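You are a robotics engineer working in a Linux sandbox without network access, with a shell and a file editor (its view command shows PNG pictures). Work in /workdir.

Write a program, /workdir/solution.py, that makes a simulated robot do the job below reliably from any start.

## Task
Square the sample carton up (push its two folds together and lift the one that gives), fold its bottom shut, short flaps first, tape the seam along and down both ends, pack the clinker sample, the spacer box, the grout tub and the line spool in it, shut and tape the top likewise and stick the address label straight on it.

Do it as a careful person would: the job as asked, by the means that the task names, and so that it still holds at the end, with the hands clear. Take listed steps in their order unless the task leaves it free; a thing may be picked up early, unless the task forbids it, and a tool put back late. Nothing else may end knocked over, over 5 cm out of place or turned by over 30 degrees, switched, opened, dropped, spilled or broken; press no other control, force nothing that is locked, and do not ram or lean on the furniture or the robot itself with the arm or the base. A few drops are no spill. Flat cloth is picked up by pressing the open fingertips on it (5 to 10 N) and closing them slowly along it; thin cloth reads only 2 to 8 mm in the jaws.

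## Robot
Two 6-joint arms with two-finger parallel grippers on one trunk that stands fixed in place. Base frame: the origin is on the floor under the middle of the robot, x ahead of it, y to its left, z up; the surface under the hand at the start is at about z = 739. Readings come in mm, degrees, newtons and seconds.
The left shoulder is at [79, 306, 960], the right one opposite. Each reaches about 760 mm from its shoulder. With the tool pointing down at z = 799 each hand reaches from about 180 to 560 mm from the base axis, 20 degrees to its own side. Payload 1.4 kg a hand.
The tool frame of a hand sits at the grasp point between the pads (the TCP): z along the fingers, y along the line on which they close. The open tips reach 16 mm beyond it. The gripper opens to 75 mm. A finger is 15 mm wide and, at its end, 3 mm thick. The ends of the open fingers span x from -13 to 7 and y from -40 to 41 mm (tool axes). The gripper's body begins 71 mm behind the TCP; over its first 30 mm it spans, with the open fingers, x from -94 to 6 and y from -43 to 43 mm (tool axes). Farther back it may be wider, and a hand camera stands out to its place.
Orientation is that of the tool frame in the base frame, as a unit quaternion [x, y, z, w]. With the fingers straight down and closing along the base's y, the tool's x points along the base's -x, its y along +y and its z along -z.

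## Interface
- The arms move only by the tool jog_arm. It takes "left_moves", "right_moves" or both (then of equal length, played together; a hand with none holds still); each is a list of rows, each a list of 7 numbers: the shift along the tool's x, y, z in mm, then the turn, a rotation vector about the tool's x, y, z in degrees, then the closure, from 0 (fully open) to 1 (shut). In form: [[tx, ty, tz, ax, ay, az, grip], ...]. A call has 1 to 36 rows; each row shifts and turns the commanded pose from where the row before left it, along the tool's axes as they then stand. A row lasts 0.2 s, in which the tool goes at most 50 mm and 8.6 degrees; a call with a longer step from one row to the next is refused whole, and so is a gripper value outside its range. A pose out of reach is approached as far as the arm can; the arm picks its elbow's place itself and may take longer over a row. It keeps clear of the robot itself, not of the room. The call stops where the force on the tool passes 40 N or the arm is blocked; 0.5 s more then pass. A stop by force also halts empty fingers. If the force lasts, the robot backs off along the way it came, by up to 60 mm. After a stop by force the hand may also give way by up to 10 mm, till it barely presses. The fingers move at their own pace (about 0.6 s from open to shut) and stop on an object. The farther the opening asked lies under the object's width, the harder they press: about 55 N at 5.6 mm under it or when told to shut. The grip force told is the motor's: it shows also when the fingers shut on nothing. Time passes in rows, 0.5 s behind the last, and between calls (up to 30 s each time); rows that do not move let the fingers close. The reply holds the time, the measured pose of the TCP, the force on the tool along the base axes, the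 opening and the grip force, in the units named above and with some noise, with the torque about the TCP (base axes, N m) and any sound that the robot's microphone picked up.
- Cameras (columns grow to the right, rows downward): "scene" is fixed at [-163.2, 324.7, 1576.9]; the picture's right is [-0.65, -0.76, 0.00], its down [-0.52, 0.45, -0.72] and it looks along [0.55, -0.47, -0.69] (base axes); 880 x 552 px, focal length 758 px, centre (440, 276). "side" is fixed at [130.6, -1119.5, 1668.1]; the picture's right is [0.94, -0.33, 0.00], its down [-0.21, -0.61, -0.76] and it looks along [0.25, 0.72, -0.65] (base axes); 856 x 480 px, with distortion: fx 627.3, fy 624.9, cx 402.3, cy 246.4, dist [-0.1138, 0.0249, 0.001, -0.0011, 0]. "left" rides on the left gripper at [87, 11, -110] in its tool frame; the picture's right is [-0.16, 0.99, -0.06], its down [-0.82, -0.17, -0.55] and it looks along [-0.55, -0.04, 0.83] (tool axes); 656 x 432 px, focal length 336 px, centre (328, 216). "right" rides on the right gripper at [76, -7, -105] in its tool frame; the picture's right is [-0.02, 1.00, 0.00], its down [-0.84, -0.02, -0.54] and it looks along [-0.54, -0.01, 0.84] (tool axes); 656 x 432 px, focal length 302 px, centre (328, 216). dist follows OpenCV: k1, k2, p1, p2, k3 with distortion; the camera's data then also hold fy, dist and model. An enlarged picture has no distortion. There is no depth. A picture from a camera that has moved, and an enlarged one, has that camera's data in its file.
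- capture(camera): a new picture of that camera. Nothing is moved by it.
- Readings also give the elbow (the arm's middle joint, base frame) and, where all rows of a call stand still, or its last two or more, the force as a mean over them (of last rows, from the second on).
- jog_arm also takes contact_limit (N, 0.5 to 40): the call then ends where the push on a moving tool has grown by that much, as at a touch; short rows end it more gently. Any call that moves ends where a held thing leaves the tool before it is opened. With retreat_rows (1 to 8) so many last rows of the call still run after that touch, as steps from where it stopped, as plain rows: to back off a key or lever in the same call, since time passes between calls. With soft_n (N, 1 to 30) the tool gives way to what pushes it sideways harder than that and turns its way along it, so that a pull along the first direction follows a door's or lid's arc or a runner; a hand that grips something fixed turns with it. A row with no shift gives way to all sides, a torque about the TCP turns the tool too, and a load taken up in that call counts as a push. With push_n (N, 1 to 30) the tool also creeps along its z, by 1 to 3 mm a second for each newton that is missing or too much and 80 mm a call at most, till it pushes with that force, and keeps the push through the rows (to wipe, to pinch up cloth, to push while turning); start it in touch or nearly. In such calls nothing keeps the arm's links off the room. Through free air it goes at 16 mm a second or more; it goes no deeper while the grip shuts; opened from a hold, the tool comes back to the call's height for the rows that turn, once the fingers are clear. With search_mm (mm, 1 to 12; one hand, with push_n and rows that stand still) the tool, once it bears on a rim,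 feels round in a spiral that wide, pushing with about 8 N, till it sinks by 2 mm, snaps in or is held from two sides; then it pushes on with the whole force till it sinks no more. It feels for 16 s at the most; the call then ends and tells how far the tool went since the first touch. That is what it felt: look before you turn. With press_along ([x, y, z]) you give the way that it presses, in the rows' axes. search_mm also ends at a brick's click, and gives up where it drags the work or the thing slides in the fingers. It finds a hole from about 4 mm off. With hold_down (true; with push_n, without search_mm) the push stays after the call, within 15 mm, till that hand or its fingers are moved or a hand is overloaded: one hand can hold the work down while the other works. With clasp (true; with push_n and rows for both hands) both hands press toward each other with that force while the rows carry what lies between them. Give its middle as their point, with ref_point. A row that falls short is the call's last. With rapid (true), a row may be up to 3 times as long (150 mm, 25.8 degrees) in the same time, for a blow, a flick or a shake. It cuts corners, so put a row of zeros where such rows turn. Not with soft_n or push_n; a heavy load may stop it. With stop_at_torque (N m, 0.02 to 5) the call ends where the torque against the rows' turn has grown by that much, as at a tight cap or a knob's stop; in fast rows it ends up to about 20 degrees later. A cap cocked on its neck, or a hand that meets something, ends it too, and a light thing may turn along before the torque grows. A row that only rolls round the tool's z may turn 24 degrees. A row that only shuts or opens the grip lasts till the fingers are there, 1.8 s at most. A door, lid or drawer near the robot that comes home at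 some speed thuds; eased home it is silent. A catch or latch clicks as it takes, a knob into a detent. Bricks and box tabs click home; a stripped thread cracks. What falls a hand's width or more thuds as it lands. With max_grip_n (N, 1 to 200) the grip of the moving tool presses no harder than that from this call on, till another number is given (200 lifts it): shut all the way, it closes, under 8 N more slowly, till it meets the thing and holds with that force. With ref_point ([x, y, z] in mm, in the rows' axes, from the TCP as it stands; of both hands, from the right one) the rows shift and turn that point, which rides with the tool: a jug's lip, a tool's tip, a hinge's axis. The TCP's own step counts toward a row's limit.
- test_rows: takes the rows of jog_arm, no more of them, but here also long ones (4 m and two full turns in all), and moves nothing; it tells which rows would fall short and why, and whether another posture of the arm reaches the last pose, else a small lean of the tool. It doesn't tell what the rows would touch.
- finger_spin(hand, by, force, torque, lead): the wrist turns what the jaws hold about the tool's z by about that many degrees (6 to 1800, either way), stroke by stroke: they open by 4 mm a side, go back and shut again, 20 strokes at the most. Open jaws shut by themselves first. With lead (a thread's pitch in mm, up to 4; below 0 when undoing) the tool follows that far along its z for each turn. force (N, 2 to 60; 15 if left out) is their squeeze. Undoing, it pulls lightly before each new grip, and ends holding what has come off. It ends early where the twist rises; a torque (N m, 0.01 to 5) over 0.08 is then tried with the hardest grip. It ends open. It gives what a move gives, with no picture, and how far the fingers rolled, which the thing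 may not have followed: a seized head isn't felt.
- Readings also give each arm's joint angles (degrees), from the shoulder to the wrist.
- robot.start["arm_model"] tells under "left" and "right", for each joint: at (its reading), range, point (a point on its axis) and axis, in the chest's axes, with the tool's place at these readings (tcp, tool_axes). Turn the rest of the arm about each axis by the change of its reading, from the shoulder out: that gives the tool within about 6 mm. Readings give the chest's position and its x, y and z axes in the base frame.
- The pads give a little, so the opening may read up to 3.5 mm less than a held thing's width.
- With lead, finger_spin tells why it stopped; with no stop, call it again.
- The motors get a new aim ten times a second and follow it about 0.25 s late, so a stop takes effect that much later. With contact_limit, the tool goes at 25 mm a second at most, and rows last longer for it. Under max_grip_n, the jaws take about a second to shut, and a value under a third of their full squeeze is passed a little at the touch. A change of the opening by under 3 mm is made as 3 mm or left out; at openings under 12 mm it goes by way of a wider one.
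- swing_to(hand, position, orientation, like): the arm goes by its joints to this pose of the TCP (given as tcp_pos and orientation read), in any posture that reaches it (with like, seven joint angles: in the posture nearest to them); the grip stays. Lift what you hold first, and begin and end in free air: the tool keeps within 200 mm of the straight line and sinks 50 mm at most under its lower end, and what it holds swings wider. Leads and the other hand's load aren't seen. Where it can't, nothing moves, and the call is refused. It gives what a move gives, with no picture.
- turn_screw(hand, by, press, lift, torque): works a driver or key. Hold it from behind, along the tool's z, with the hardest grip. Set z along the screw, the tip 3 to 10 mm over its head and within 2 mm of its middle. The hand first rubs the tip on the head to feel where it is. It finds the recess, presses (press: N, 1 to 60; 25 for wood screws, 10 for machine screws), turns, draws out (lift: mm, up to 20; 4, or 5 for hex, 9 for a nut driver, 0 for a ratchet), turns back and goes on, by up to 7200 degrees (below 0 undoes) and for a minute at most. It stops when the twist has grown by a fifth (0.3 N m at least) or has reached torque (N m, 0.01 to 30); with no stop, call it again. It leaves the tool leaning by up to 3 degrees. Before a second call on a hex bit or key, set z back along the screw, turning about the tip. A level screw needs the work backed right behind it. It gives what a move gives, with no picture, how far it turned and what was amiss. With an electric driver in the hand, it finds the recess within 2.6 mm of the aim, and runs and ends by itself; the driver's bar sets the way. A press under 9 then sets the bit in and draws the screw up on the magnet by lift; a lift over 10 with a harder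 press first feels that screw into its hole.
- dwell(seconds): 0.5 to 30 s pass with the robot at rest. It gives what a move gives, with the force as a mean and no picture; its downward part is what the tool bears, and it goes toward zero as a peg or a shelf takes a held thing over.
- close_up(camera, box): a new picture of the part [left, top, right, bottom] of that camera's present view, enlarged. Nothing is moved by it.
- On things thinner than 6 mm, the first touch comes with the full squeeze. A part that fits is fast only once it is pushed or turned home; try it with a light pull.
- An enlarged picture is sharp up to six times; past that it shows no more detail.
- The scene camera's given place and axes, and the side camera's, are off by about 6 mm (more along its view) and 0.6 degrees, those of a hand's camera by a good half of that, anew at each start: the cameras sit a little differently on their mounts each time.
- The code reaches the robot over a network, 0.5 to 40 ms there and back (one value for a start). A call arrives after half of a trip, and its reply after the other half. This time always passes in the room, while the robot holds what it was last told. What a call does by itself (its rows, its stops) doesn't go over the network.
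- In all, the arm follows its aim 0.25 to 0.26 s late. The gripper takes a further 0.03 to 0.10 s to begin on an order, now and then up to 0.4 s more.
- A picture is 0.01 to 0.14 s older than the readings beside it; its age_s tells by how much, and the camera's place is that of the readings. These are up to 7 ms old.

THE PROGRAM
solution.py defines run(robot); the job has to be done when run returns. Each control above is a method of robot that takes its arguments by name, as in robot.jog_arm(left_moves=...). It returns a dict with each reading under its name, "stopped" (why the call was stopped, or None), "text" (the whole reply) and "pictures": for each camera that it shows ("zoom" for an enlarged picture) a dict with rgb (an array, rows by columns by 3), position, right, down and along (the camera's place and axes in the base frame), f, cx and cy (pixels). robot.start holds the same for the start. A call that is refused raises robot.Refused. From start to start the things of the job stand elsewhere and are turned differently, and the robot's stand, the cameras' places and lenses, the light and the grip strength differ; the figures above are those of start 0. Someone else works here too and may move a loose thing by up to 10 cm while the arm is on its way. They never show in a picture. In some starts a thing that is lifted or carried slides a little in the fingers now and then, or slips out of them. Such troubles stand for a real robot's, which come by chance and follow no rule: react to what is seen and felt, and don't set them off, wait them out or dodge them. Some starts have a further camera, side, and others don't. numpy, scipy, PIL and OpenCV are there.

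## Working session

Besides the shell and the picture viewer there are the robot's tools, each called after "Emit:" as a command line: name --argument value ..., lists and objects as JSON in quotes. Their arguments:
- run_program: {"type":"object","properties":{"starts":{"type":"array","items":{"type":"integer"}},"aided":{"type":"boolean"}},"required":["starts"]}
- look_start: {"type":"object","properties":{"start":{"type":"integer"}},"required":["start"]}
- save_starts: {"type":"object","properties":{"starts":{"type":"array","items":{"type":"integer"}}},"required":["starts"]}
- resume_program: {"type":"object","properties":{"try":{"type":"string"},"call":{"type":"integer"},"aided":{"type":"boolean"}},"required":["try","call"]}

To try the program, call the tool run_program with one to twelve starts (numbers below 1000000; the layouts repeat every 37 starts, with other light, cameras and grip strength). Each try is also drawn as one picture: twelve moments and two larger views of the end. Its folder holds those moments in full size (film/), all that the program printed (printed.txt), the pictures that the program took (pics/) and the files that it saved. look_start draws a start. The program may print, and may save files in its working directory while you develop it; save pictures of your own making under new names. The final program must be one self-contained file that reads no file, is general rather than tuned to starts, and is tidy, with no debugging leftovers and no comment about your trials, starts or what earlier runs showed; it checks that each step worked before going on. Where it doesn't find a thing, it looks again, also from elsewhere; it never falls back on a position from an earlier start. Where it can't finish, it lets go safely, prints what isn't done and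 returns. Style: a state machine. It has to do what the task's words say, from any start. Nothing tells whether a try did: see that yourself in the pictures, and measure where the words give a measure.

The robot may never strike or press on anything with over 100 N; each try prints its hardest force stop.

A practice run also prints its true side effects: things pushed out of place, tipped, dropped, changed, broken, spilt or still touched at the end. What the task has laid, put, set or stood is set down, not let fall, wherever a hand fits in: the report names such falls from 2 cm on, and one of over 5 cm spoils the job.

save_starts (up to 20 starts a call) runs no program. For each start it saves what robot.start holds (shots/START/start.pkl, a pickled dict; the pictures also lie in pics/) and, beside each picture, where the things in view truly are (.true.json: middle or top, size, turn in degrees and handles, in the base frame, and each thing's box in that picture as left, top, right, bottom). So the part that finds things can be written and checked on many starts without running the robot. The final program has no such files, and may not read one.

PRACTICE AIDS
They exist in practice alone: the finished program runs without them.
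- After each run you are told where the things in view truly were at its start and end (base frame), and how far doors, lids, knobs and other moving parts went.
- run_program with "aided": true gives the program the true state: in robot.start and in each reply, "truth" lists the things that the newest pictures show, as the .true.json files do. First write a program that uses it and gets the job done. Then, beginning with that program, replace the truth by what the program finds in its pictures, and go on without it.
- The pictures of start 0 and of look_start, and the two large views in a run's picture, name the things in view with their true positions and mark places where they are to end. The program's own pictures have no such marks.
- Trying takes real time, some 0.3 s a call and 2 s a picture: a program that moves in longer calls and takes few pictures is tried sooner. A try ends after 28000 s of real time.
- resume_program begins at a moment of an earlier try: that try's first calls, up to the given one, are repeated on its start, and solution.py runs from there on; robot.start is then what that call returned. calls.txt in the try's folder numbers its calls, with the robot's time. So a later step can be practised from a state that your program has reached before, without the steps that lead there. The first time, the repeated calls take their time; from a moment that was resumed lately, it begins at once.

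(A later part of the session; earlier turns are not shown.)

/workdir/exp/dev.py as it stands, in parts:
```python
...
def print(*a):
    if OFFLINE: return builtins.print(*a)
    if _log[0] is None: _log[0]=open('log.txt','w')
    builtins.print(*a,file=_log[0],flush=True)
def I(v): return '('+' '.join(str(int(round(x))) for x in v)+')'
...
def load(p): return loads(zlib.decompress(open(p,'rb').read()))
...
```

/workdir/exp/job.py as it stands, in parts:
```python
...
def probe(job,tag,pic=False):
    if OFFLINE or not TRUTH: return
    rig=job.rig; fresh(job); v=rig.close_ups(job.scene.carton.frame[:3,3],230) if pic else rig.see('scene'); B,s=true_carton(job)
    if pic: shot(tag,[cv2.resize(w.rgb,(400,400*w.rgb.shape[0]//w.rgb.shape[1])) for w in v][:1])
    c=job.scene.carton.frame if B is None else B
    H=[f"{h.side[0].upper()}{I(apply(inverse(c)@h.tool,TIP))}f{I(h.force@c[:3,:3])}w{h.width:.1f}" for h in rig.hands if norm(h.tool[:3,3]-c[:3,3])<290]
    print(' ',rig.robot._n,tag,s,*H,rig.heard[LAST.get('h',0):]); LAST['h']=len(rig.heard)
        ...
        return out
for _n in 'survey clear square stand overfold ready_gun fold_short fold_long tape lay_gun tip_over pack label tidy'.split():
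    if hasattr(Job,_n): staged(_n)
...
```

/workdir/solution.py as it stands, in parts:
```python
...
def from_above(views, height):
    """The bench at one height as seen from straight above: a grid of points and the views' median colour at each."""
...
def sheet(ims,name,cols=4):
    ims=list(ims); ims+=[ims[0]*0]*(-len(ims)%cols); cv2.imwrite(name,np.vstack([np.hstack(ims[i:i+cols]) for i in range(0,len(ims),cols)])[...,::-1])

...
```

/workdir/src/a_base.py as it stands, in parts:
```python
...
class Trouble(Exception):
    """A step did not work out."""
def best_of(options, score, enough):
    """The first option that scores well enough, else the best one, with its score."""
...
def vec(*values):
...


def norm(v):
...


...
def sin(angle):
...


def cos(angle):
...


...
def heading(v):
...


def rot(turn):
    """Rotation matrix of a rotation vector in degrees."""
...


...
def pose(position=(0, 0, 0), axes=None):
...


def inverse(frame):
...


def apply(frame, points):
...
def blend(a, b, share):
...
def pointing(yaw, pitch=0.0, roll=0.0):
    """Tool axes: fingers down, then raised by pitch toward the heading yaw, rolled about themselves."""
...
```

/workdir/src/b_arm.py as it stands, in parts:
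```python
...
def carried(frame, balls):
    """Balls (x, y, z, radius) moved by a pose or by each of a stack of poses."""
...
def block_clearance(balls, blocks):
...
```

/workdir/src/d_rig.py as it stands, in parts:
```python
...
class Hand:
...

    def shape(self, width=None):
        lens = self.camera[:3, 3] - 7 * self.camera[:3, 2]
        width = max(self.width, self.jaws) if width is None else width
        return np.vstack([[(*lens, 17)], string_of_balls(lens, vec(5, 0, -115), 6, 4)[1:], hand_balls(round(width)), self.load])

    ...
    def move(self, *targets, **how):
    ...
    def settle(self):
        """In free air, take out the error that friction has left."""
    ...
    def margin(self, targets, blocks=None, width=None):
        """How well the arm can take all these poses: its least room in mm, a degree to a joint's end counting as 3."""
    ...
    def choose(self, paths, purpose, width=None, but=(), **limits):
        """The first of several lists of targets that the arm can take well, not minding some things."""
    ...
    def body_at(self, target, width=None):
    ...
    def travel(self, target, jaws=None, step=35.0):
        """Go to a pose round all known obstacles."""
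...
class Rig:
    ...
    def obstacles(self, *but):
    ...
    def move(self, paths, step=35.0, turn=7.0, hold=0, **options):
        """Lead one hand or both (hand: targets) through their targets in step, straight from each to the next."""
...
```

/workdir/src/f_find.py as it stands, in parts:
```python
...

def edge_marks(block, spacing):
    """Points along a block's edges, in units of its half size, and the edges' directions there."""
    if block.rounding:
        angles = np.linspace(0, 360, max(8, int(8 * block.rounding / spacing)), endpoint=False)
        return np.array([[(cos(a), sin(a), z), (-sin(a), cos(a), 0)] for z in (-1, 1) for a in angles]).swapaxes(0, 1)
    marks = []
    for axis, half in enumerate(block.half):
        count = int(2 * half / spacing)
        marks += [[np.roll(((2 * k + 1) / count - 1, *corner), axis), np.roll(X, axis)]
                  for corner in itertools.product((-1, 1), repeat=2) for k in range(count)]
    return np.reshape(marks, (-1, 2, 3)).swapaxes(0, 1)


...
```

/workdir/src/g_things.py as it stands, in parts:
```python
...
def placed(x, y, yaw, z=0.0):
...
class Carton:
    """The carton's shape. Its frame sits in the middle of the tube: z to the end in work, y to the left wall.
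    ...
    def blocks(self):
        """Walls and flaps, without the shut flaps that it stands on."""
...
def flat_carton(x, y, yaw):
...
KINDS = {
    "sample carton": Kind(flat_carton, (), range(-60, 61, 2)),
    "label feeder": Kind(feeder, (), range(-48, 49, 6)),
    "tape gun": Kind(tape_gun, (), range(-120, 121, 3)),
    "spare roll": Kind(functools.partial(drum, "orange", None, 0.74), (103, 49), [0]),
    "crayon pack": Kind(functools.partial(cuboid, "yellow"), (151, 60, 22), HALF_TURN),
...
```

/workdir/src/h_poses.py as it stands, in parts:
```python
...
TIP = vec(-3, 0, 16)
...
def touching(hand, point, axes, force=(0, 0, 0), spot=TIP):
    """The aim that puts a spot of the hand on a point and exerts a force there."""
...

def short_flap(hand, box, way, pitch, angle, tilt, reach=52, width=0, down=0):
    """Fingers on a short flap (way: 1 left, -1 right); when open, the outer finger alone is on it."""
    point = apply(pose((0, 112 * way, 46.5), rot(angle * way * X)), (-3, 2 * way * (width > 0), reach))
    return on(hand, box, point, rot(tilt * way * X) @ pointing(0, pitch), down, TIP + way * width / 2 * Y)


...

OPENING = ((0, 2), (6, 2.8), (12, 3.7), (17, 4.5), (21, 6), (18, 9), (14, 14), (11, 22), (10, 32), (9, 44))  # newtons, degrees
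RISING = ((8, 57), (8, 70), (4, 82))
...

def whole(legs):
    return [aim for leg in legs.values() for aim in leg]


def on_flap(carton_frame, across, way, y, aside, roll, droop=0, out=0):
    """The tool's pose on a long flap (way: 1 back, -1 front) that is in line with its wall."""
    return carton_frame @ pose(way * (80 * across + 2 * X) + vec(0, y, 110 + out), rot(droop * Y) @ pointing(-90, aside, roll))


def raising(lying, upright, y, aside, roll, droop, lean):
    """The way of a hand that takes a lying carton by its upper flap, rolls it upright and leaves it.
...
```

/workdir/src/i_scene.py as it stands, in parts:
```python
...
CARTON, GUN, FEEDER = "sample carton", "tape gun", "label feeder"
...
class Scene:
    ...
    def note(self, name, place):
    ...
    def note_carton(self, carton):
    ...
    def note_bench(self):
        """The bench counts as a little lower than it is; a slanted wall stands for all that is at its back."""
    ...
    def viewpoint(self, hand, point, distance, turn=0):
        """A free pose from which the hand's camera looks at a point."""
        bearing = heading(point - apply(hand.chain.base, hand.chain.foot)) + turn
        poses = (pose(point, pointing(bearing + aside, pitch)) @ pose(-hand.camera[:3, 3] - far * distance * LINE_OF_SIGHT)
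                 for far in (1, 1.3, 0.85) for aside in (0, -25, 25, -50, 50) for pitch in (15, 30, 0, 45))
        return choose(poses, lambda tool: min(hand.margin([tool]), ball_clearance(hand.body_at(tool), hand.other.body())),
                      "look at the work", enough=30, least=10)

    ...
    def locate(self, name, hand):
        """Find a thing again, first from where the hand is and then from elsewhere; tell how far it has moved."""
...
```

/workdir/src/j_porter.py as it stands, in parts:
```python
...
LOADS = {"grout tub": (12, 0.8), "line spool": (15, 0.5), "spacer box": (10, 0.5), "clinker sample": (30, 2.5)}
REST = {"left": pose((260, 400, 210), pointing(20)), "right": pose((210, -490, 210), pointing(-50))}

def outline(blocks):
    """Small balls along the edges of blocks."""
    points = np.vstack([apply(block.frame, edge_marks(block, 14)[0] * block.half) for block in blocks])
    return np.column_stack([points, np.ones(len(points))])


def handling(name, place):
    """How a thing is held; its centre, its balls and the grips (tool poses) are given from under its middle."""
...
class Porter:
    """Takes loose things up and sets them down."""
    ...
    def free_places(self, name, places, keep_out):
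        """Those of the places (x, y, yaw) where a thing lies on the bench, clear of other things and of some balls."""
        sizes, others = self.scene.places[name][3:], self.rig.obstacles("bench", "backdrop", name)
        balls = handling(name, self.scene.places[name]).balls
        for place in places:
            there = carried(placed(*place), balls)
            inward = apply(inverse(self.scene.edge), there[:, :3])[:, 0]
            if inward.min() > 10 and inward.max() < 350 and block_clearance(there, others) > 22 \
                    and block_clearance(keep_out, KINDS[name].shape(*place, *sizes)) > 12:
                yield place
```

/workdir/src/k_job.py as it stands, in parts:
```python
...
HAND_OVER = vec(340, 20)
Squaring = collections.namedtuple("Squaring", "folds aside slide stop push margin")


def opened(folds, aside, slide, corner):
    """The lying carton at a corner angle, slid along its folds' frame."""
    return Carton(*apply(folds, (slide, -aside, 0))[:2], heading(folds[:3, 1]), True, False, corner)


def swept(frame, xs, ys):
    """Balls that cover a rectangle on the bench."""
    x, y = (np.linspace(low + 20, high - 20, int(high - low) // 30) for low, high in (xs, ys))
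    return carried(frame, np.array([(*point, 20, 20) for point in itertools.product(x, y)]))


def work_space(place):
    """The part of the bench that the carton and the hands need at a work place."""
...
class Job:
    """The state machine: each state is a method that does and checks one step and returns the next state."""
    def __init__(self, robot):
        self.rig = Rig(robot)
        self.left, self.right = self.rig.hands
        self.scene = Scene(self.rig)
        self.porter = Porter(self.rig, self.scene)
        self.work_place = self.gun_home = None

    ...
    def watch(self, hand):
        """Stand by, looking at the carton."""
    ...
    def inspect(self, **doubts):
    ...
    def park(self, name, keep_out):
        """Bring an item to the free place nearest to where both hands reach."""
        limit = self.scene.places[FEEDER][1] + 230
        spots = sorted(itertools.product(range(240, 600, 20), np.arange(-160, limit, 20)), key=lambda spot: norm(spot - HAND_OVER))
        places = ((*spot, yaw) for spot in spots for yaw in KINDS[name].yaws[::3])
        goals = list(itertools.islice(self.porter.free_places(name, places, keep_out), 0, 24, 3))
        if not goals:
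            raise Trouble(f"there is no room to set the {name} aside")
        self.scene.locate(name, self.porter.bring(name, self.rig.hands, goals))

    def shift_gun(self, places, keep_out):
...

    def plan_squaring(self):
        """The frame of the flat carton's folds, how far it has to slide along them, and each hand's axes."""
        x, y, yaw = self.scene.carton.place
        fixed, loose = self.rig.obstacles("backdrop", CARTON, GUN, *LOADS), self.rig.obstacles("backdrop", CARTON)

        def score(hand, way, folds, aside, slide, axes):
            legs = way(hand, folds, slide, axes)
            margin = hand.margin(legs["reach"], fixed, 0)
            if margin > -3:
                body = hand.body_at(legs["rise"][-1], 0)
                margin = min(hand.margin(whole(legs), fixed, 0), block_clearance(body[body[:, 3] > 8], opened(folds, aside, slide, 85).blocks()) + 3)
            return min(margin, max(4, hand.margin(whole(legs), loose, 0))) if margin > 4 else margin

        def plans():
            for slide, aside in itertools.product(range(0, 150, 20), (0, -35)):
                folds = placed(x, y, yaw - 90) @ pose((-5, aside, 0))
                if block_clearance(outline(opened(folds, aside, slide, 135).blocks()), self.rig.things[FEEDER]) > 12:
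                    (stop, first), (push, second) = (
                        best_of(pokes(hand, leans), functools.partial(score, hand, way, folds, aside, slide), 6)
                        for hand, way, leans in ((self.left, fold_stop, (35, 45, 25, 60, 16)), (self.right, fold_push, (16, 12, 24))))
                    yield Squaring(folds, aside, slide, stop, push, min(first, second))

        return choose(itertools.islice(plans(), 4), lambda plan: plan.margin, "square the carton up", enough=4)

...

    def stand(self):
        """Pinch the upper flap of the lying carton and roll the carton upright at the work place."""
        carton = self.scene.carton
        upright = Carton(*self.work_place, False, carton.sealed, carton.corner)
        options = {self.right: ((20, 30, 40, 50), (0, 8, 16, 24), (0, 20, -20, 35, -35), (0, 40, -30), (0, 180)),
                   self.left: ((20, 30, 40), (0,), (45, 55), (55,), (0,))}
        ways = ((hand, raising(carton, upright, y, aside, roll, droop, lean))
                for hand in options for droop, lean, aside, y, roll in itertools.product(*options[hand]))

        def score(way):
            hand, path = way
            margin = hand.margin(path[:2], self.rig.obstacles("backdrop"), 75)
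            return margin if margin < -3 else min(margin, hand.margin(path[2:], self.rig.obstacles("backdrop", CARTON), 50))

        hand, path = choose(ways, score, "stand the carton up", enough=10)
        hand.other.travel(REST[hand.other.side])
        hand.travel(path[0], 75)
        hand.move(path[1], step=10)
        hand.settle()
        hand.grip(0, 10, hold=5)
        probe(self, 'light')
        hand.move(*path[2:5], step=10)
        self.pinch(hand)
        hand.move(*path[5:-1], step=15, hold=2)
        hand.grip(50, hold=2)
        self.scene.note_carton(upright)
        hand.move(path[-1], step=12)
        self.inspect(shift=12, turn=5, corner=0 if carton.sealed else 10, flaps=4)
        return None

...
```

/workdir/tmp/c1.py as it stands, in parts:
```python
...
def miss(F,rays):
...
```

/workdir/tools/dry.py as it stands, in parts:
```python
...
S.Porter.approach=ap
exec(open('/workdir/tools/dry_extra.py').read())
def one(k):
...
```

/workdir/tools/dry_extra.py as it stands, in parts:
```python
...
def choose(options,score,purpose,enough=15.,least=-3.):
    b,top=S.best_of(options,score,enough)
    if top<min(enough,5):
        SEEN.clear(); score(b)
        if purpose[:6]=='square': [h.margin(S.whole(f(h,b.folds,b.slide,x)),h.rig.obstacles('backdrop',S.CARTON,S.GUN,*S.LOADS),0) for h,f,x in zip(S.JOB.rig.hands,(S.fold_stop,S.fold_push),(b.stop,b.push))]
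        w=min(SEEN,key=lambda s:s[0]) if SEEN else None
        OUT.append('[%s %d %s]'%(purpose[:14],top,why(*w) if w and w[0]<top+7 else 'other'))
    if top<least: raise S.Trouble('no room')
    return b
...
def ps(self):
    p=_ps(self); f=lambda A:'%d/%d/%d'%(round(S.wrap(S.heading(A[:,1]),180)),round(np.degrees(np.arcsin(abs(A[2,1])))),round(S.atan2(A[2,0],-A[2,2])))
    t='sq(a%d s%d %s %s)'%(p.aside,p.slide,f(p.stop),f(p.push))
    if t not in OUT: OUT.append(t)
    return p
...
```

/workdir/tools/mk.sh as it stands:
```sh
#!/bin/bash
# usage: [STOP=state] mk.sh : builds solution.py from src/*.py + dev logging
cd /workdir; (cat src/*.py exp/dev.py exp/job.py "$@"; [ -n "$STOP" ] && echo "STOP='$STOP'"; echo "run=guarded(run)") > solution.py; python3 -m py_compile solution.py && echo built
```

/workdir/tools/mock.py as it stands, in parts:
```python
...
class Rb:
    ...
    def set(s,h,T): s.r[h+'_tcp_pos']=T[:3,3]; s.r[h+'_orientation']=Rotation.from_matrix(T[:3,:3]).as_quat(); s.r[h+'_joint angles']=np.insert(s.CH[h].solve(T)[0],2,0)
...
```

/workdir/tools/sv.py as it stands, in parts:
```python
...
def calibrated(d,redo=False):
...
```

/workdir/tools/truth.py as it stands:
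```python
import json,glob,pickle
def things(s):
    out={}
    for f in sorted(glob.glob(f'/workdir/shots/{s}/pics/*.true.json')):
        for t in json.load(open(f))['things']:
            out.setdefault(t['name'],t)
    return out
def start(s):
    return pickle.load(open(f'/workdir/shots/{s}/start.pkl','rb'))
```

```bash
cd /workdir
cat > tmp/s.py <<'EOF'
import sys; sys.path[:0]=['/workdir/tools','/workdir']
from mock import *
import itertools
J=S.Job(Rb(0)); J.scene.edge=S.placed(280,0,0); J.scene.note_bench(); R=J.right
up=S.Carton(470,-225,28,False,False)
for yaw in (-30,-15,0,15,30):
  print('yaw',yaw)
  for x in (360,390,420,450,490,530):
    row=[]
    for y in (-60,-110,-160,-210,-260,-310):
        c=S.Carton(x,y,yaw,True,False); J.scene.note_carton(c)
        def sc(o):
            droop,lean,aside,yy,roll=o
            p=[S.on_flap(c.frame,c.across,1,yy,aside,roll,droop,o) for o in (50-droop/2,0)]
            m=R.margin(p,J.rig.obstacles('backdrop'),60)
            if m<-3: return m
            return min(m,R.margin(S.raising(c,up,yy,aside,roll,droop,lean)[2:],J.rig.obstacles('backdrop',S.CARTON),50))
        o,m=S.best_of(itertools.product((20,30,40,50),(0,16),(0,20,-20,35,-35),(0,),(0,180)),sc,8)
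        row.append('%2d/%3d/%s'%(o[0],o[2],'ab'[o[4]>0]) if m>=5 else '   %3d  '%max(m,-99))
    print(x,' | '.join(row))
EOF
tools/mk.sh && python3 tmp/s.py
```

```text
built
yaw -30
360 30/-20/b | 30/  0/b | 30/  0/b | 30/  0/b | 30/ 20/b |      3  
390 20/-20/b | 20/-20/b | 20/  0/b | 20/  0/b | 20/  0/b | 20/ 20/b
420 20/-20/b | 20/  0/b | 20/  0/b | 20/  0/b | 20/  0/b | 20/ 20/b
450 20/-20/b | 20/  0/b | 20/  0/b | 20/  0/b | 20/  0/b | 20/  0/b
490 20/  0/b | 20/  0/b | 20/  0/b | 20/  0/b | 20/  0/b | 20/  0/b
530 20/  0/b | 20/  0/b | 20/  0/b | 20/  0/b | 20/  0/b | 20/  0/b
yaw -15
360 40/  0/b | 40/  0/b | 40/  0/b | 40/ 20/b |     -1   |     -9  
390 30/  0/b | 30/  0/b | 30/  0/b | 30/ 20/b | 50/  0/b | 50/  0/b
420 20/  0/b | 20/  0/b | 20/  0/b | 20/  0/b | 30/ 20/b | 40/  0/b
450 20/  0/b | 20/  0/b | 20/  0/b | 20/  0/b | 20/  0/b | 20/ 20/b
490 20/  0/b | 20/  0/b | 20/  0/b | 20/  0/b | 20/  0/b | 20/ 20/b
530 20/  0/b | 20/  0/b | 20/  0/b | 20/  0/b | 20/  0/b | 20/  0/b
yaw 0
360 40/  0/b | 40/  0/b | 50/  0/b |     -1   |    -12   |    -10  
390 30/  0/b | 30/  0/b | 30/ 20/b | 50/  0/b |      3   |      3  
420 20/  0/b | 20/  0/b | 20/  0/b | 40/  0/b | 40/ 20/b | 50/  0/a
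450 20/  0/b | 20/  0/b | 20/  0/b | 20/ 20/b | 30/ 20/b | 40/ 20/b
490 20/  0/b | 20/  0/b | 20/  0/b | 20/ 20/b | 30/ 20/b | 40/  0/a
530 20/  0/a | 20/  0/a | 20/  0/b | 20/ 20/b | 20/ 20/b | 30/ 20/b
yaw 15
360 40/  0/b | 40/  0/b | 50/  0/b |     -6   |    -13   |     -5  
390 30/  0/b | 40/  0/b | 40/ 20/b |      3   | 50/  0/a |     -3  
420 20/  0/b | 20/ 20/b | 30/ 20/b | 40/ 20/b | 40/  0/a | 40/  0/a
450 20/  0/b | 20/ 20/b | 30/ 20/b | 40/ 20/b | 40/  0/a | 30/  0/a
490 20/  0/b | 20/ 20/b | 30/ 20/b | 40/  0/a | 40/  0/a | 30/  0/a
530 20/  0/a | 20/  0/b | 20/ 20/b | 30/  0/a | 30/  0/a | 20/  0/a
yaw 30
360 40/  0/b | 50/  0/b |      0   |     -6   |     -3   |     -3  
390 40/  0/b | 40/ 20/b | 50/  0/a | 50/  0/a | 50/ 20/a | 50/  0/a
420 30/ 20/b | 40/ 20/b | 40/  0/a | 40/  0/a | 40/  0/a | 20/  0/a
450 30/ 20/b | 40/  0/a | 40/  0/a | 30/  0/a | 20/  0/a | 20/  0/a
490 20/ 20/b | 30/  0/a | 30/  0/a | 20/  0/a | 20/  0/a | 20/  0/a
530 20/  0/a | 20/  0/a | 20/  0/a | 20/  0/a | 20/  0/a | 20/  0/a
```

```bash
cd /workdir && python3 - <<'EOF'
p='src/h_poses.py'; s=open(p).read()
a=s.index('OPENING = '); b=s.index('def on_flap')
s=s[:a]+s[b:]
s=s.replace('''def short_flap(''','''def whole(legs):
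    return [aim for leg in legs.values() for aim in leg]


def short_flap(''')
open(p,'w').write(s)
open('src/j_squaring.py','w').write('''

# ---------------------------------------------------------------- squaring the carton up

OPENING = ((0, 2), (6, 2.8), (12, 3.7), (17, 4.5), (21, 6), (18, 9), (14, 14), (11, 22), (10, 32), (9, 44))  # newtons, degrees
RISING = ((8, 57), (8, 70), (8, 85))


def foremost(way, axes):
    """From the middle of the shut fingers' end to its corner or edge that faces the other hand."""
    return np.clip(100 * way * axes[0], (-10, -3, 0), (10, 3, 0))


@functools.lru_cache(maxsize=None)
def pokes(way):
    """Tool axes in which nothing but that corner or edge meets a fold, the plainest first."""
    flanks = np.array([(x, y, -12) for x in (-23, 10) for y in (-5, 5)])
    options = [pointing(way * swing, way * lean, roll) @ rot(tilt * Y)
               for swing in (0, 25) for tilt in (0, -12, 12, -24, 24, -36, -48)
               for lean in ((35, 48, 22, 62) if way > 0 else (16,)) for roll in (-90, 90)]
    return [axes for axes in options if (way * (flanks - foremost(way, axes)) @ axes[0]).max() < -0.4]


def fingertip(hand, frame, point, axes, force=(0, 0, 0)):
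    """That corner or edge on a point, or as low over it as the bench allows; all is given in a frame."""
    spot = foremost(hand.way, axes)
    lowest = axes[2] @ spot + np.abs(axes[2]) @ (10, 3, 0) - 0.7
    return touching(hand, apply(frame, np.maximum(point, (-math.inf, -math.inf, lowest))), frame[:3, :3] @ axes,
                    frame[:3, :3] @ force, TIP + spot)


def fold_stop(hand, folds, axes):
    """The left hand's legs in squaring: its tips stand against the left fold, at x = -110 of a frame."""
    def at(force=0, corner=2, x=0, up=0):
        push, on_bench = force * cos(0.88 * corner), not up and axes[2] @ foremost(1, axes) > 1
        return fingertip(hand, folds, (x - 110, 0, up + 3), axes, (push, 0, -(3 + push / 5) * on_bench))

    return {"reach": [at(up=80), at(up=12), fingertip(hand, folds, (-110, 0, 0), axes, -3 * Z)],
            "aim": [at()],
            "open": [at(*stage) for stage in OPENING],
            "rise": [at(*stage) for stage in RISING],
            "leave": [at(x=-8, up=8), at(x=-20, up=80)]}


def fold_push(hand, folds, axes):
    """The right hand's legs in squaring: its tips press into the crease of the right fold and lead it up and over."""
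    def at(force=0, corner=2, x=0, up=0):
        slope = min(0.88 * corner, 84)
        point = (x + 110 + 160 * cos(corner), 0, up + 3 + 160 * sin(corner))
        return fingertip(hand, folds, point, axes, -force * vec(cos(slope), 0, sin(slope)))

    return {"reach": [at(x=14, up=70), at(x=14, up=8), fingertip(hand, folds, (284, 0, 0), axes, -3 * Z)],
            "aim": [at(x=14)],
            "open": [at(*stage, -2) for stage in OPENING],
            "rise": [at(*stage) for stage in RISING],
            "over": [at(8, 98), at(6, 110), at(5, 122), at(4, 136)],
            "leave": [at(2, 122), at(1, 108), at(0, 94), at(0, 90, 0, 40)]}


def dragging(hand, start, goal, spot, pitch):
    """A hand's legs in drawing the flat carton over the bench with the fingertips pressed on a spot of it."""
    def at(share, up=0, force=(0, 0, 0)):
        point = apply(blend(placed(*start), placed(*goal), share), (*spot, 10 + up))
        return touching(hand, point, pointing(hand.bearing(point), pitch), force, TIP + 10 * X)

    way = (at(1).tool - at(0).tool)[:3, 3]
    pull = 3.5 * way / max(norm(way), 25) - 7 * Z
    return {"reach": [at(0, 60), at(0), at(0, 0, -7 * Z)], "draw": [at(share, 0, pull) for share in (0, 0.5, 1)],
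            "leave": [at(1, 0, -4 * Z), at(1), at(1, 60)]}


class Squaring:
    """A plan for opening the flat carton at a place: each hand's axes, the room that they have and the space that all takes."""

    def __init__(self, rig, place, loose):
        self.place, self.folds = place, placed(*place[:2], place[2] - 90) @ pose(-5 * X)
        self.ways, self.axes = {rig.left: fold_stop, rig.right: fold_push}, {}
        fixed = rig.obstacles("backdrop", CARTON, GUN, *LOADS)
        self.space = np.vstack([outline(self.carton(corner).blocks(), 30) for corner in (2, 135)])
        self.margin = block_clearance(self.space, rig.obstacles("bench", "backdrop", CARTON, GUN, *LOADS))
        for hand in rig.hands:
            if self.margin > 0:
                options = sorted(pokes(hand.way), key=lambda axes: -min(12, self.room_at_fold(hand, axes, fixed + loose)))
                self.axes[hand], margin = best_of(options, functools.partial(self.room, hand, fixed), 7)
                self.margin = min(self.margin, margin)
                self.space = np.vstack([self.space, *(hand.body_at(aim, 0) for aim in whole(self.legs(hand)))])

    def carton(self, corner):
        return Carton(*self.folds[:2, 3], self.place[2], True, False, corner)

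    def legs(self, hand, offset=(0, 0, 0)):
        return self.ways[hand](hand, self.folds @ pose(offset), self.axes[hand])

    def room_at_fold(self, hand, axes, blocks):
        return hand.margin([fingertip(hand, self.folds, (87 - 203 * hand.way, 0, 6), axes)], blocks, 0)

    def room(self, hand, blocks, axes):
        margin = self.room_at_fold(hand, axes, blocks)
        if margin < 0:
            return margin
        legs = self.ways[hand](hand, self.folds, axes)
        body = hand.body_at(legs["rise"][-1], 0)
        return min(hand.margin(whole(legs), blocks, 0), block_clearance(body[body[:, 3] > 8], self.carton(85).blocks()) + 5)
''')
p='src/j_porter.py'; s=open(p).read()
s=s.replace('def outline(blocks):','def outline(blocks, spacing=14):').replace('edge_marks(block, 14)','edge_marks(block, spacing)')
open(p,'w').write(s)
p='src/d_rig.py'; s=open(p).read()
s=s.replace('''    def shape(self''','''    def bearing(self, point):
        """The heading from the arm's foot to a point."""
        return heading(point - apply(self.chain.base, self.chain.foot))

    def shape(self''')
open(p,'w').write(s)
p='src/i_scene.py'; s=open(p).read()
s=s.replace('bearing = heading(point - apply(hand.chain.base, hand.chain.foot)) + turn','bearing = hand.bearing(point) + turn')
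open(p,'w').write(s)
p='src/k_job.py'; s=open(p).read()
s=s.replace('Squaring = collections.namedtuple("Squaring", "folds aside slide stop push margin")\n','')
a=s.index('def opened('); b=s.index('def swept(')
s=s[:a]+s[b:]
a=s.index('    def plan_squaring'); b=s.index('    def stand(self)')
s=s[:a]+'''    def in_the_way(self, space, margin=5):
        return [name for name in (*LOADS, GUN) if name in self.rig.things and block_clearance(space, self.rig.things[name]) < margin]

    def plan_squaring(self):
        """The plan for the nearest place at which the carton can be opened with the fewest things set aside."""
        here, going = self.scene.carton.place, self.in_the_way(work_space(self.work_place))
        loose = [block for name in (*LOADS, GUN) if name not in going for block in self.rig.things[name]]
        places = sorted(itertools.product(range(425, 540, 20), range(-320, -40, 20), range(-20, 31, 10)),
                        key=lambda place: norm((place - here) * (1, 1, 2)))

        def plans():
            for place in [here] * int(here[0] > 405) + places:
                if apply(inverse(self.scene.edge) @ placed(*place), [(-50, 110, 0), (-50, -270, 0)])[:, 0].min() > 10:
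                    yield Squaring(self.rig, place, loose)

        def merit(plan):
            if plan.margin < 4:
                return plan.margin - 20
            way = np.vstack([outline(flat_carton(*place), 30) for place in np.linspace(here, plan.place, 5)[1:]])
            plan.space = np.vstack([plan.space, way])
            crowd = set(self.in_the_way(plan.space, 5 if plan.place is here else 12)) - set(going)
            return min(4, block_clearance(way, self.rig.things[FEEDER])) - len(crowd)

        return choose(plans(), merit, "square the carton up", enough=4)

    def clear(self):
        """Set aside what lies where the hands or the carton have to go."""
        self.squaring = self.plan_squaring()
        keep_out = np.vstack([work_space(self.work_place), self.squaring.space])
        crowd = sorted(self.in_the_way(keep_out), key=lambda name: -self.scene.places[name][1])
        if not crowd:
            return self.square if self.squaring.place is self.scene.carton.place else self.draw
        if crowd[0] == GUN:
            shifts = itertools.product(range(-150, 61, 15), range(-150, 1, 15), range(-30, 31, 15))
            self.shift_gun(self.scene.places[GUN] + sorted(shifts, key=norm), keep_out)
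        else:
            self.park(crowd[0], keep_out)
        return self.clear

    def draw(self):
        """Draw the flat carton to the place where it is to be opened."""
        start, goal, legs = self.scene.carton.place, self.squaring.place, {}
        for hand, ys in ((self.left, (0, 80)), (self.right, (-220, -150))):
            ways = (dragging(hand, start, goal, (x, y), pitch) for pitch in (15, 30, 40, 50, 60, 70) for x in (0, -45, -95) for y in ys)
            legs[hand] = choose(ways, lambda way: hand.margin(whole(way), self.rig.obstacles("backdrop", CARTON), 0), "draw the carton")
            hand.travel(legs[hand]["reach"][0], 0)
            hand.move(*legs[hand]["reach"][1:], step=10)
        self.rig.move({hand: way["draw"] for hand, way in legs.items()}, step=9, hold=2)
        probe(self, 'drawn %s %s' % tuple(I((h.tool - h.aim.tool)[:3, 3]) for h in legs))
        self.rig.move({hand: way["leave"] for hand, way in legs.items()}, step=10)
        self.scene.note(CARTON, goal)
        for hand in legs:
            self.watch(hand)
        self.scene.locate(CARTON, self.right)
        print('  goal', I(goal))
        return self.clear

    def square(self):
        """Push the two folds together, lift the one that gives and lead it so far over that it springs back square."""
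        plan, misses = self.squaring, []
        for hand in self.rig.hands:
            above, near, on_bench = plan.legs(hand)["reach"]
            hand.travel(above, 0)
            hand.move(near, step=15)
            hand.settle()
            hand.move(on_bench.tool, on_bench, step=5, hold=2)
            misses.append((hand.tool - on_bench.tool)[:3, 3] @ plan.folds[:3, :3])
        left, right = (plan.legs(hand, (misses[0][0], 0, miss[2])) for hand, miss in zip(self.rig.hands, misses))
        for hand, legs in ((self.left, left), (self.right, right)):
            hand.move(*legs["aim"], step=5)
            hand.settle()
        for stop, push in zip(left["open"], right["open"]):
            self.rig.move({self.left: [stop], self.right: [push]}, step=6)
        probe(self, 'span %.1f' % (norm(apply(self.left.tool - self.right.tool, TIP)) - norm(apply(stop.tool - push.tool, TIP))))
        self.rig.move({self.left: left["rise"], self.right: right["rise"]}, step=9)
        self.scene.note_carton(plan.carton(85))
        self.left.move(*left["leave"], step=10)
        self.left.travel(REST["left"])
        self.right.move(*right["over"], step=9, hold=20)
        probe(self, 'over')
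        self.right.move(*right["leave"], step=9)
        if self.inspect(shift=10, turn=3, corner=8).corner < 70:
            raise Trouble("the carton did not open")
        return self.stand

'''+s[b:]
s=s.replace('self.work_place = self.gun_home = None','self.work_place = self.gun_home = self.squaring = None')
open(p,'w').write(s)
p='exp/job.py'; s=open(p).read()
s=s.replace("'survey clear square stand overfold","'survey clear draw square stand")
open(p,'w').write(s)
p='tools/dry_extra.py'; s=open(p).read()
import re
s=re.sub(r"        if purpose\[:6\]=='square'.*\n","",s)
a=s.index("    t='sq(a"); b=s.index('    if t not in OUT')
s=s[:a]+'''    t='sq%s %s %s'%(S.I(p.place-self.scene.carton.place),*map(f,p.axes.values()))
'''+s[b:]
s=s.replace("if top<min(enough,5):","if top<min(enough,5) and not(purpose[:6]=='square' and top>=least):")
open(p,'w').write(s)
EOF
STOP=stand tools/mk.sh && timeout 570 python3 tools/dry.py
```

```text
built
0 n42 5s W2 sq(54 26 -23) 0/35/-48 0/16/-24 sq(0 0 0) 0/35/-48 0/16/-24
1 n51 2s W3 sq(0 0 0) 0/35/12 0/16/-36 R:gun
2 n72 6s W1 sq(-19 7 -16) 0/35/0 0/16/-36 L:sam L:spo sq(0 0 0) 0/35/0 0/16/-36
3 n41 4s W5 sq(-48 -8 18) 0/35/-36 0/16/-36 sq(0 0 0) 0/35/-36 0/16/-36
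4 n59 2s W0 sq(67 -16 -8) 0/35/-36 0/16/0 R:gun sq(0 0 0) 0/35/-36 0/16/0
5 n41 11s W0 sq(-17 -62 -10) 0/35/-12 0/16/0 sq(0 0 0) 0/35/-12 0/16/0
6 n57 10s W5 sq(-29 36 3) 0/35/0 0/16/-36 L:tub sq(0 0 0) 0/35/0 0/16/-36
7 n51 3s W0 sq(0 0 0) 0/35/0 0/16/-12 L:sam
8 n40 5s W1 sq(14 -43 1) 0/35/-24 0/16/-24 sq(0 0 0) 0/35/-24 0/16/-24
9 n60 14s W0 sq(-4 -59 2) 0/35/0 0/16/-24 R:gun sq(0 0 0) 0/35/0 0/16/-24
10 n42 3s W0 sq(-7 -23 18) 0/35/-48 0/16/-12 sq(0 0 0) 0/35/-48 0/16/-12
11 n18 2s W2 sq(-33 7 5) 25/48/-36 0/16/0 L:sam FAIL clear>park: there is no room to set the spacer box aside
12 n42 4s W2 sq(40 -47 21) 0/35/-48 0/16/-12 sq(0 0 0) 0/35/-48 0/16/-12
13 n33 0s W1 sq(0 0 0) 0/35/-12 0/16/-36
14 n33 0s W5 sq(0 0 0) 0/35/0 0/16/-24
15 n59 32s W2 sq(-29 -34 -8) 0/35/-48 0/16/-36 R:gun sq(0 0 0) 0/35/-48 0/16/-36
16 n80 62s W1 sq(-8 -17 2) 25/48/-36 0/16/-36 L:box R:gun sq(-8 -17 2) 25/48/-36 0/16/-12 sq(0 0 0) 25/48/-36 0/16/-12
17 n39 4s W0 sq(-36 -21 16) 0/35/-48 0/16/-36 sq(0 0 0) 0/35/-48 0/16/-36
18 n61 32s W1 sq(-3 -81 9) 0/35/-36 0/16/-36 R:gun sq(0 0 0) 0/35/-36 0/16/-36
19 n58 45s W0 sq(-10 -54 21) 0/35/-48 0/16/-36 R:gun sq(0 0 0) 0/35/-48 0/16/-36
20 n35 3s W4 sq(-9 20 -6) 0/35/-24 0/16/-36 L:spo L:tub FAIL clear>park: there is no room to set the clinker sample aside
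21 n60 4s W0 sq(-19 -18 -2) 0/35/0 0/16/-12 R:gun sq(0 0 0) 0/35/0 0/16/-12
22 n42 4s W2 sq(-34 -5 21) 0/35/-48 0/16/0 sq(0 0 0) 0/35/-48 0/16/0
23 n41 1s W0 sq(-9 -24 4) 0/35/0 0/16/-24 sq(0 0 0) 0/35/0 0/16/-24
24 n17 3s W4 sq(1 6 -14) 0/35/-12 0/16/-24 R:box FAIL clear>park: there is no room to set the clinker sample aside
25 n61 5s W0 sq(2 -45 -1) 0/35/-48 0/16/0 R:gun sq(0 0 0) 0/35/-48 0/16/0
26 n61 53s W3 sq(41 2 1) 0/35/0 0/16/-12 R:gun sq(0 0 0) 0/35/0 0/16/-12
27 n58 41s W3 sq(24 -27 -5) 0/35/-36 0/16/0 R:gun sq(24 -27 -5) 0/35/-36 0/16/-12 sq(0 0 0) 0/35/-36 0/16/-12
28 n40 2s W1 sq(-9 -11 10) 25/48/-36 0/16/-12 sq(0 0 0) 25/48/-36 0/16/-12
29 n73 4s W0 sq(-1 3 -10) 0/35/-48 0/16/-36 L:sam L:spo sq(0 0 0) 0/35/-48 0/16/-36
30 n57 11s W2 sq(-37 7 -32) 25/48/-36 0/16/-36 L:sam sq(0 0 0) 25/48/-36 0/16/-36
31 n18 1s W0 sq(-10 14 -1) 0/35/0 0/16/-36 L:tub FAIL clear>park: there is no room to set the clinker sample aside
32 n63 25s W2 sq(-5 -49 -4) 25/48/-36 0/16/-36 R:gun sq(-5 -49 -4) 25/48/-36 0/16/0 sq(0 0 0) 25/48/-36 0/16/0
33 n76 24s W5 sq(41 -34 -5) 0/35/-36 0/16/-12 L:box R:gun sq(41 -34 -15) 25/48/-36 0/16/-24 sq(0 0 0) 25/48/-36 0/16/-24
34 n62 20s W5 sq(3 -31 2) 25/35/-12 0/16/-36 R:gun sq(3 -31 2) 25/35/-12 0/16/-12 sq(0 0 0) 25/35/-12 0/16/-12
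35 n40 7s W0 sq(28 -32 -26) 0/35/-12 0/16/0 sq(0 0 0) 0/35/-12 0/16/0
36 n69 78s W1 sq(0 0 0) 0/35/0 0/16/-36 L:box R:gun sq(0 0 0) 0/35/0 0/16/-12
```

```bash
cd /workdir && cat > tmp/s.py <<'EOF'
import sys; sys.path[:0]=['/workdir/tools','/workdir']
from mock import *
import pickle,collections
LAY=pickle.load(open('/workdir/tmp/lay.pkl','rb')); N=collections.defaultdict(list)
for k in range(37):
    T=TR.things(k); E=S.inverse(S.placed(*LAY[k]['edge'])); f=S.apply(E,(*LAY[k]['label feeder'][:2],0))
    for n,t in T.items():
        if 'carton' in n: continue
        p=S.apply(E,t['centre']); N[n].append((p[0],p[1]-f[1],*t['size']))
for n,v in N.items(): v=np.array(v); print(n,len(v),v.min(0).round(),v.max(0).round())
EOF
python3 tmp/s.py
```

```text
clinker sample 37 [  52. -122.  107.   48.   23.] [307. 186. 124.  56.  27.]
spacer box 37 [  73. -211.   74.   44.   32.] [302. 195.  86.  52.  37.]
grout tub 37 [  51. -133.   50.   50.   35.] [395. 220.  58.  58.  41.]
line spool 37 [  44. -146.   48.   48.   34.] [356. 256.  56.  56.  39.]
address label 37 [232.   0.  76. 114.   0.] [344.   0.  76. 114.   0.]
crayon pack 19 [259. 178. 140.  56.  20.] [292. 256. 162.  65.  24.]
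label feeder 8 [259. -11. 120. 118.  75.] [355.   2. 120. 118.  75.]
```

```bash
cd /workdir && cat tools/sv.py | head -20; cat > tmp/s.py <<'EOF'
import sys,glob; sys.path[:0]=['/workdir/tools','/workdir']
import solution as S, sv, cv2, numpy as np
ims=[]
for d in sorted(glob.glob('/workdir/runs/058_*')):
    o=sv.calibrated(d); views=[x for x in o if isinstance(x,list)][0]
    ims.append(np.uint8(S.from_above(views,0)[1])[::-1,::-1][::,::].copy())
S.sheet([cv2.resize(i,None,fx=.6,fy=.6,interpolation=cv2.INTER_AREA) for i in ims],'/workdir/tmp/m.png',3)
EOF
python3 tmp/s.py
```

```text
import sys; sys.path[:0]=['/workdir/tools','/workdir']
import solution as S, glob, pickle, os, time, numpy as np
from solution import *
import builtins; P=builtins.print
class Fake:
    def __init__(s,st): s.start=st
def survey(d):
    D=S.load(d+'/survey.pkl'); rig=Rig(Fake(D['start']))
    for h in rig.hands: h.width=h.jaws=0
    D['rig']=rig; D['z']=D['truth']['spacer box']['foot_top_z'][0]; return D
DIRS=sorted(os.path.dirname(p) for p in glob.glob('/workdir/runs/*/survey.pkl'))
def calibrated(d,redo=False):
    c='/workdir/tmp/cal_'+os.path.basename(d)+'.pkl'
    if os.path.exists(c) and not redo: return S.loads(open(c,'rb').read())
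    D=survey(d)
    for v in D['views']: v.frame=shifted(v.told,-739*Z)
    calibrate(D['rig'],D['views'],D['postures']); D['rig'].robot=None; open(c,'wb').write(S.dumps(D)); return DTraceback (most recent call last):
  File "/workdir/tmp/s.py", line 5, in <module>
    o=sv.calibrated(d); views=[x for x in o if isinstance(x,list)][0]
                              ~~~~~~~~~~~~~~~~~~~~~~~~~~~~~~~~~~~~^^^
IndexError: list index out of range
```

View /workdir/tmp/m.png

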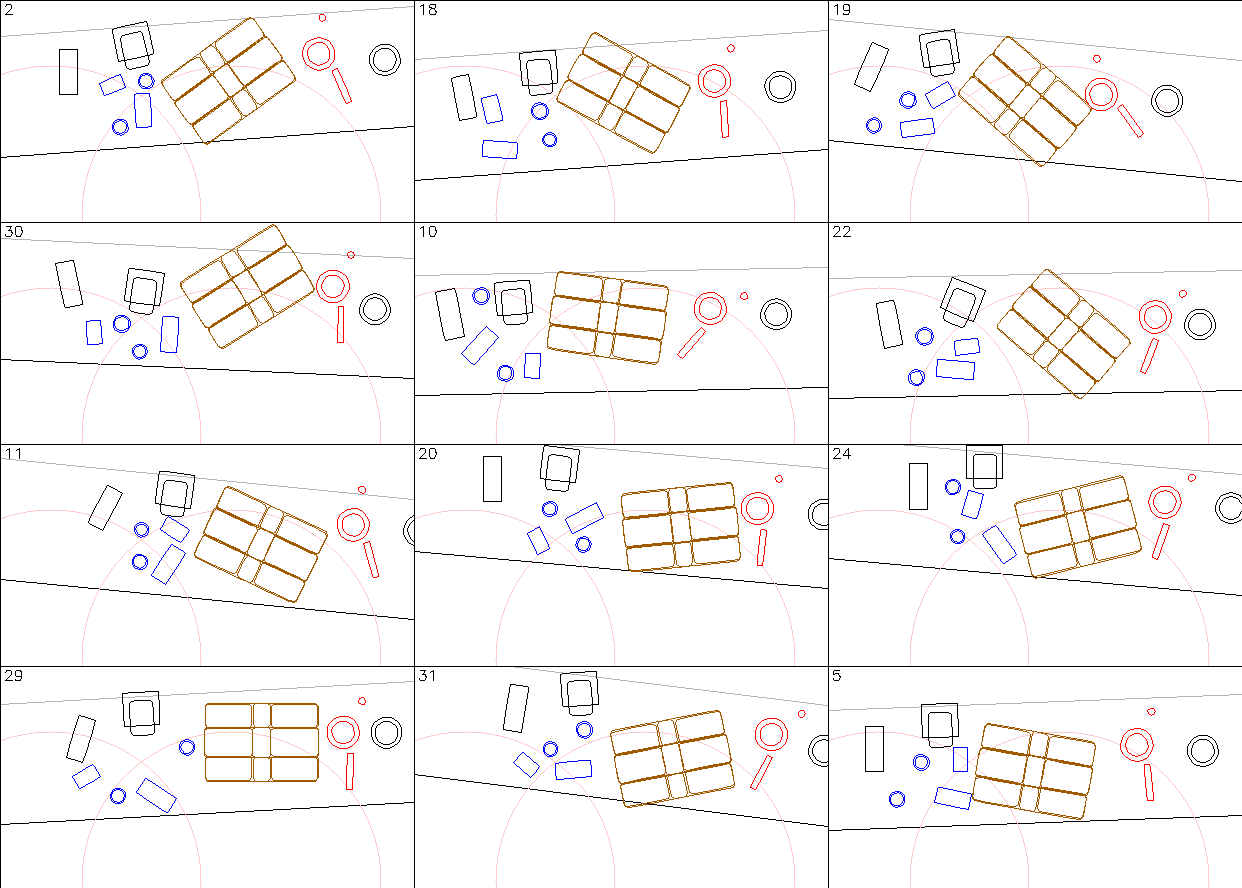

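```bash
cd /workdir && sed -i "s/views=\[x for x in o if isinstance(x,list)\]\[0\]/views=o['views']/" tmp/s.py && rm tmp/m.png && python3 tmp/s.py
```

```text
(no output)
```

View /workdir/tmp/m.png

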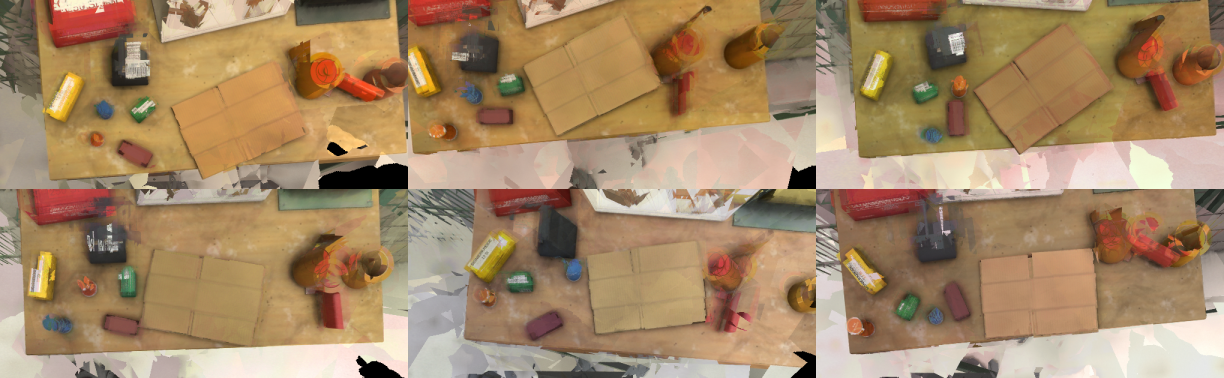

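```bash
cd /workdir
python3 - <<'EOF'
p='src/k_job.py'; s=open(p).read()
a=s.index('        def plans():'); b=s.index('    def clear(self)')
s=s[:a]+'''        def plans():
            for place in [here] * int(here[0] > 405) + places:
                footing = apply(inverse(self.scene.edge) @ placed(*place), [(-50, 110, 0), (-50, -270, 0)])[:, 0].min()
                plan = Squaring(self.rig, place, loose) if footing > (0 if place is here else 12) else None
                if plan and plan.margin > 2 and (place is here or plan.allows_drawing(here)):
                    yield plan

        return choose(itertools.islice(plans(), 15), lambda plan: -len(set(self.in_the_way(plan.space)) - set(going)),
                      "square the carton up", enough=0)

'''+s[b:]
s=s.replace('def in_the_way(self, space, margin=5):','def in_the_way(self, space):').replace('self.rig.things[name]) < margin]','self.rig.things[name]) < 5]')
s=s.replace('''        limit = self.scene.places[FEEDER][1] + 230
        spots = sorted(itertools.product(range(240, 600, 20), np.arange(-160, limit, 20)), key''','''        spots = sorted(itertools.product(range(240, 600, 15), range(-160, 440, 15)), key''')
open(p,'w').write(s)
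p='src/j_squaring.py'; s=open(p).read()
s=s.replace('''        self.place, self.folds = place, placed''','''        self.rig, self.loose = rig, loose
        self.place, self.folds = place, placed''').replace('-min(12, self.room_at_fold','-min(10, self.room_at_fold')
s=s.replace('''    def carton(self, corner):''','''    def allows_drawing(self, start):
        """Whether the carton can be drawn here and may end a little off; the space grows to cover that."""
        nearby = [Squaring(self.rig, self.place + vec(*miss), self.loose) for miss in ((8, 8, -2), (8, -8, 2))]
        way = [outline(flat_carton(*place), 30) for place in np.linspace(start, self.place, 5)[1:]]
        self.space = np.vstack([self.space, *way, *(plan.space for plan in nearby)])
        return min(block_clearance(np.vstack(way), self.rig.things[FEEDER]), *(plan.margin for plan in nearby)) > 2

    def carton(self, corner):''')
open(p,'w').write(s)
p='src/j_porter.py'; s=open(p).read()
a=s.index('        balls = handling(name, self.scene.places[name]).balls')
s=s[:a]+'''        balls, on_bench = handling(name, self.scene.places[name]).balls, inverse(self.scene.edge)
        known = carried(on_bench, outline(self.rig.obstacles("bench", "backdrop")))[:, 1]
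        for place in places:
            there = carried(placed(*place), balls)
            inward, along = carried(on_bench, there).T[:2]
            if 10 < inward.min() and inward.max() < 350 and known.min() < along.min() and along.max() < known.max() + 10:
                if block_clearance(there, others) > 20 and block_clearance(keep_out, KINDS[name].shape(*place, *sizes)) > 10:
                    yield place
'''
open(p,'w').write(s)
open('tools/dry_extra.py','a').write('''
import draw as DR, cv2
_fp=S.Porter.free_places
def fp(self,name,places,keep):
    cv2.imwrite('/workdir/tmp/k%d.png'%K,DR.draw(self.rig.things,self.scene.edge,'%d %s'%(K,name),keep[keep[:,2]-keep[:,3]<45])); return _fp(self,name,places,keep)
S.Porter.free_places=fp
''')
EOF
sed -i "s/    t='sq%s %s %s'%(S.I(p.place-self.scene.carton.place),\*map(f,p.axes.values()))/    t='sq %s %s'%tuple(map(f,p.axes.values())) if p.place is self.scene.carton.place else S.I(p.place-self.scene.carton.place)/" tools/dry_extra.py
STOP=stand tools/mk.sh && timeout 570 python3 tools/dry.py 11 20 24 31 2 30 && python3 tools/mont.py 2 414 tmp/k11.png tmp/k20.png tmp/k24.png tmp/k31.png
```

```text
built
11 n74 23s W2 (-33 7 5) L:sam R:box sq 25/48/-36 0/16/0
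20 n92 9s W4 (-29 20 -6) L:spo L:tub [4] L:sam sq 0/62/0 0/16/-24
24 n18 6s W4 (1 6 -14) R:box FAIL clear>park: there is no room to set the clinker sample aside
31 n93 9s W0 (-10 14 -1) L:tub [0] R:sam L:spo sq 0/35/0 0/16/-36
2 n72 8s W1 (-19 7 -16) L:sam L:spo sq 0/35/0 0/16/-36
30 n58 21s W2 (-57 7 -32) L:sam sq 0/35/-48 0/16/-24
```

View /workdir/tmp/m.jpg

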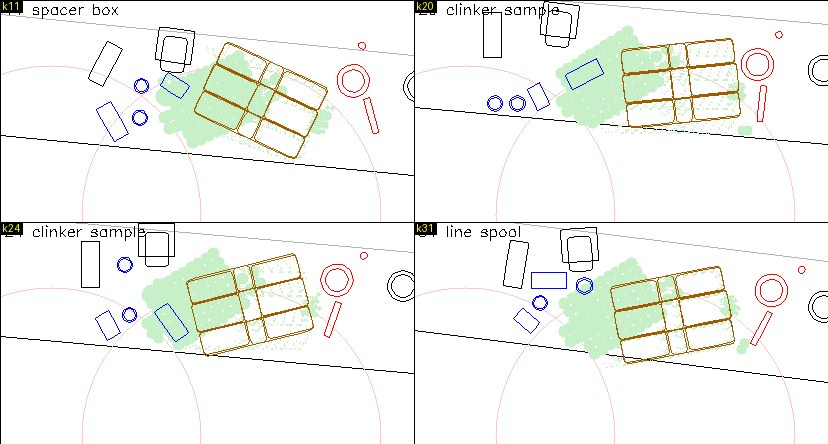

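```bash
cd /workdir && python3 - <<'EOF'
p='src/j_porter.py'; s=open(p).read()
s=s.replace('''        for place in places:
            there =''','''        for room, place in itertools.product((20, 9), places):
            there =''').replace('block_clearance(there, others) > 20 and block_clearance(keep_out, KINDS[name].shape(*place, *sizes)) > 10','block_clearance(there, others) > room and block_clearance(keep_out, KINDS[name].shape(*place, *sizes)) > 10')
open(p,'w').write(s)
EOF
tools/mk.sh && timeout 575 python3 tools/dry.py | sed 's/ sq [-0-9/]* [-0-9/]*//g'
```

```text
built
0 n55 11s W2 (54 26 -23)
1 n65 8s W3 R:gun
2 n85 9s W1 (-19 7 -16) L:sam L:spo
3 n67 11s W5 (-28 -8 8) [2] L:box
4 n73 4s W0 (67 -16 -8) R:gun
5 n74 22s W0 (3 -42 0) R:box (3 -22 10)
6 n91 24s W5 (-9 -4 3) L:tub R:gun
7 n65 9s W0 R:sam
8 n54 8s W1 (-6 -23 11)
9 n91 22s W0 (16 -19 12) L:box (-24 -19 2) R:gun
10 n55 7s W0 (13 -23 18)
11 n35 23s W2 (-33 7 5) L:sam R:box FAIL draw>travel: the left hand finds no free way to [ 423. -210.   87.]
12 n53 10s W2 (40 -47 21)
13 n48 1s W1
14 n46 4s W5
15 n73 22s W2 (-9 -54 -8) R:gun
16 n95 33s W1 (-28 -17 2) L:box R:gun
17 n70 18s W0 (-16 -41 6) L:box
18 n75 21s W1 (-3 -81 9) R:gun
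19 n76 25s W0 (-50 -54 21) R:gun
20 n106 13s W4 (-29 20 -6) L:spo L:tub [4] L:sam
21 n73 10s W0 (1 -18 8) R:gun
22 n56 8s W2 (-34 -5 31)
23 n48 2s W0
24 n91 16s W4 (1 6 -14) R:box L:sam
25 n75 17s W0 (2 -45 -1) R:gun
26 n74 11s W3 (41 2 1) R:gun
27 n56 9s W3 (24 -7 15)
28 n57 7s W1 (-29 -11 10)
29 n89 18s W0 (-21 3 -10) L:sam L:spo
30 n70 27s W2 (-57 7 -32) L:sam
31 n104 14s W0 (-10 14 -1) L:tub [4] R:sam L:spo
32 n76 27s W2 (-5 -49 6) R:gun
33 n89 42s W5 (41 -34 -5) L:box R:gun
34 n72 22s W5 (-17 -31 12) R:gun
35 n56 11s W0 (28 -12 14)
36 n83 16s W1 L:box R:gun
```

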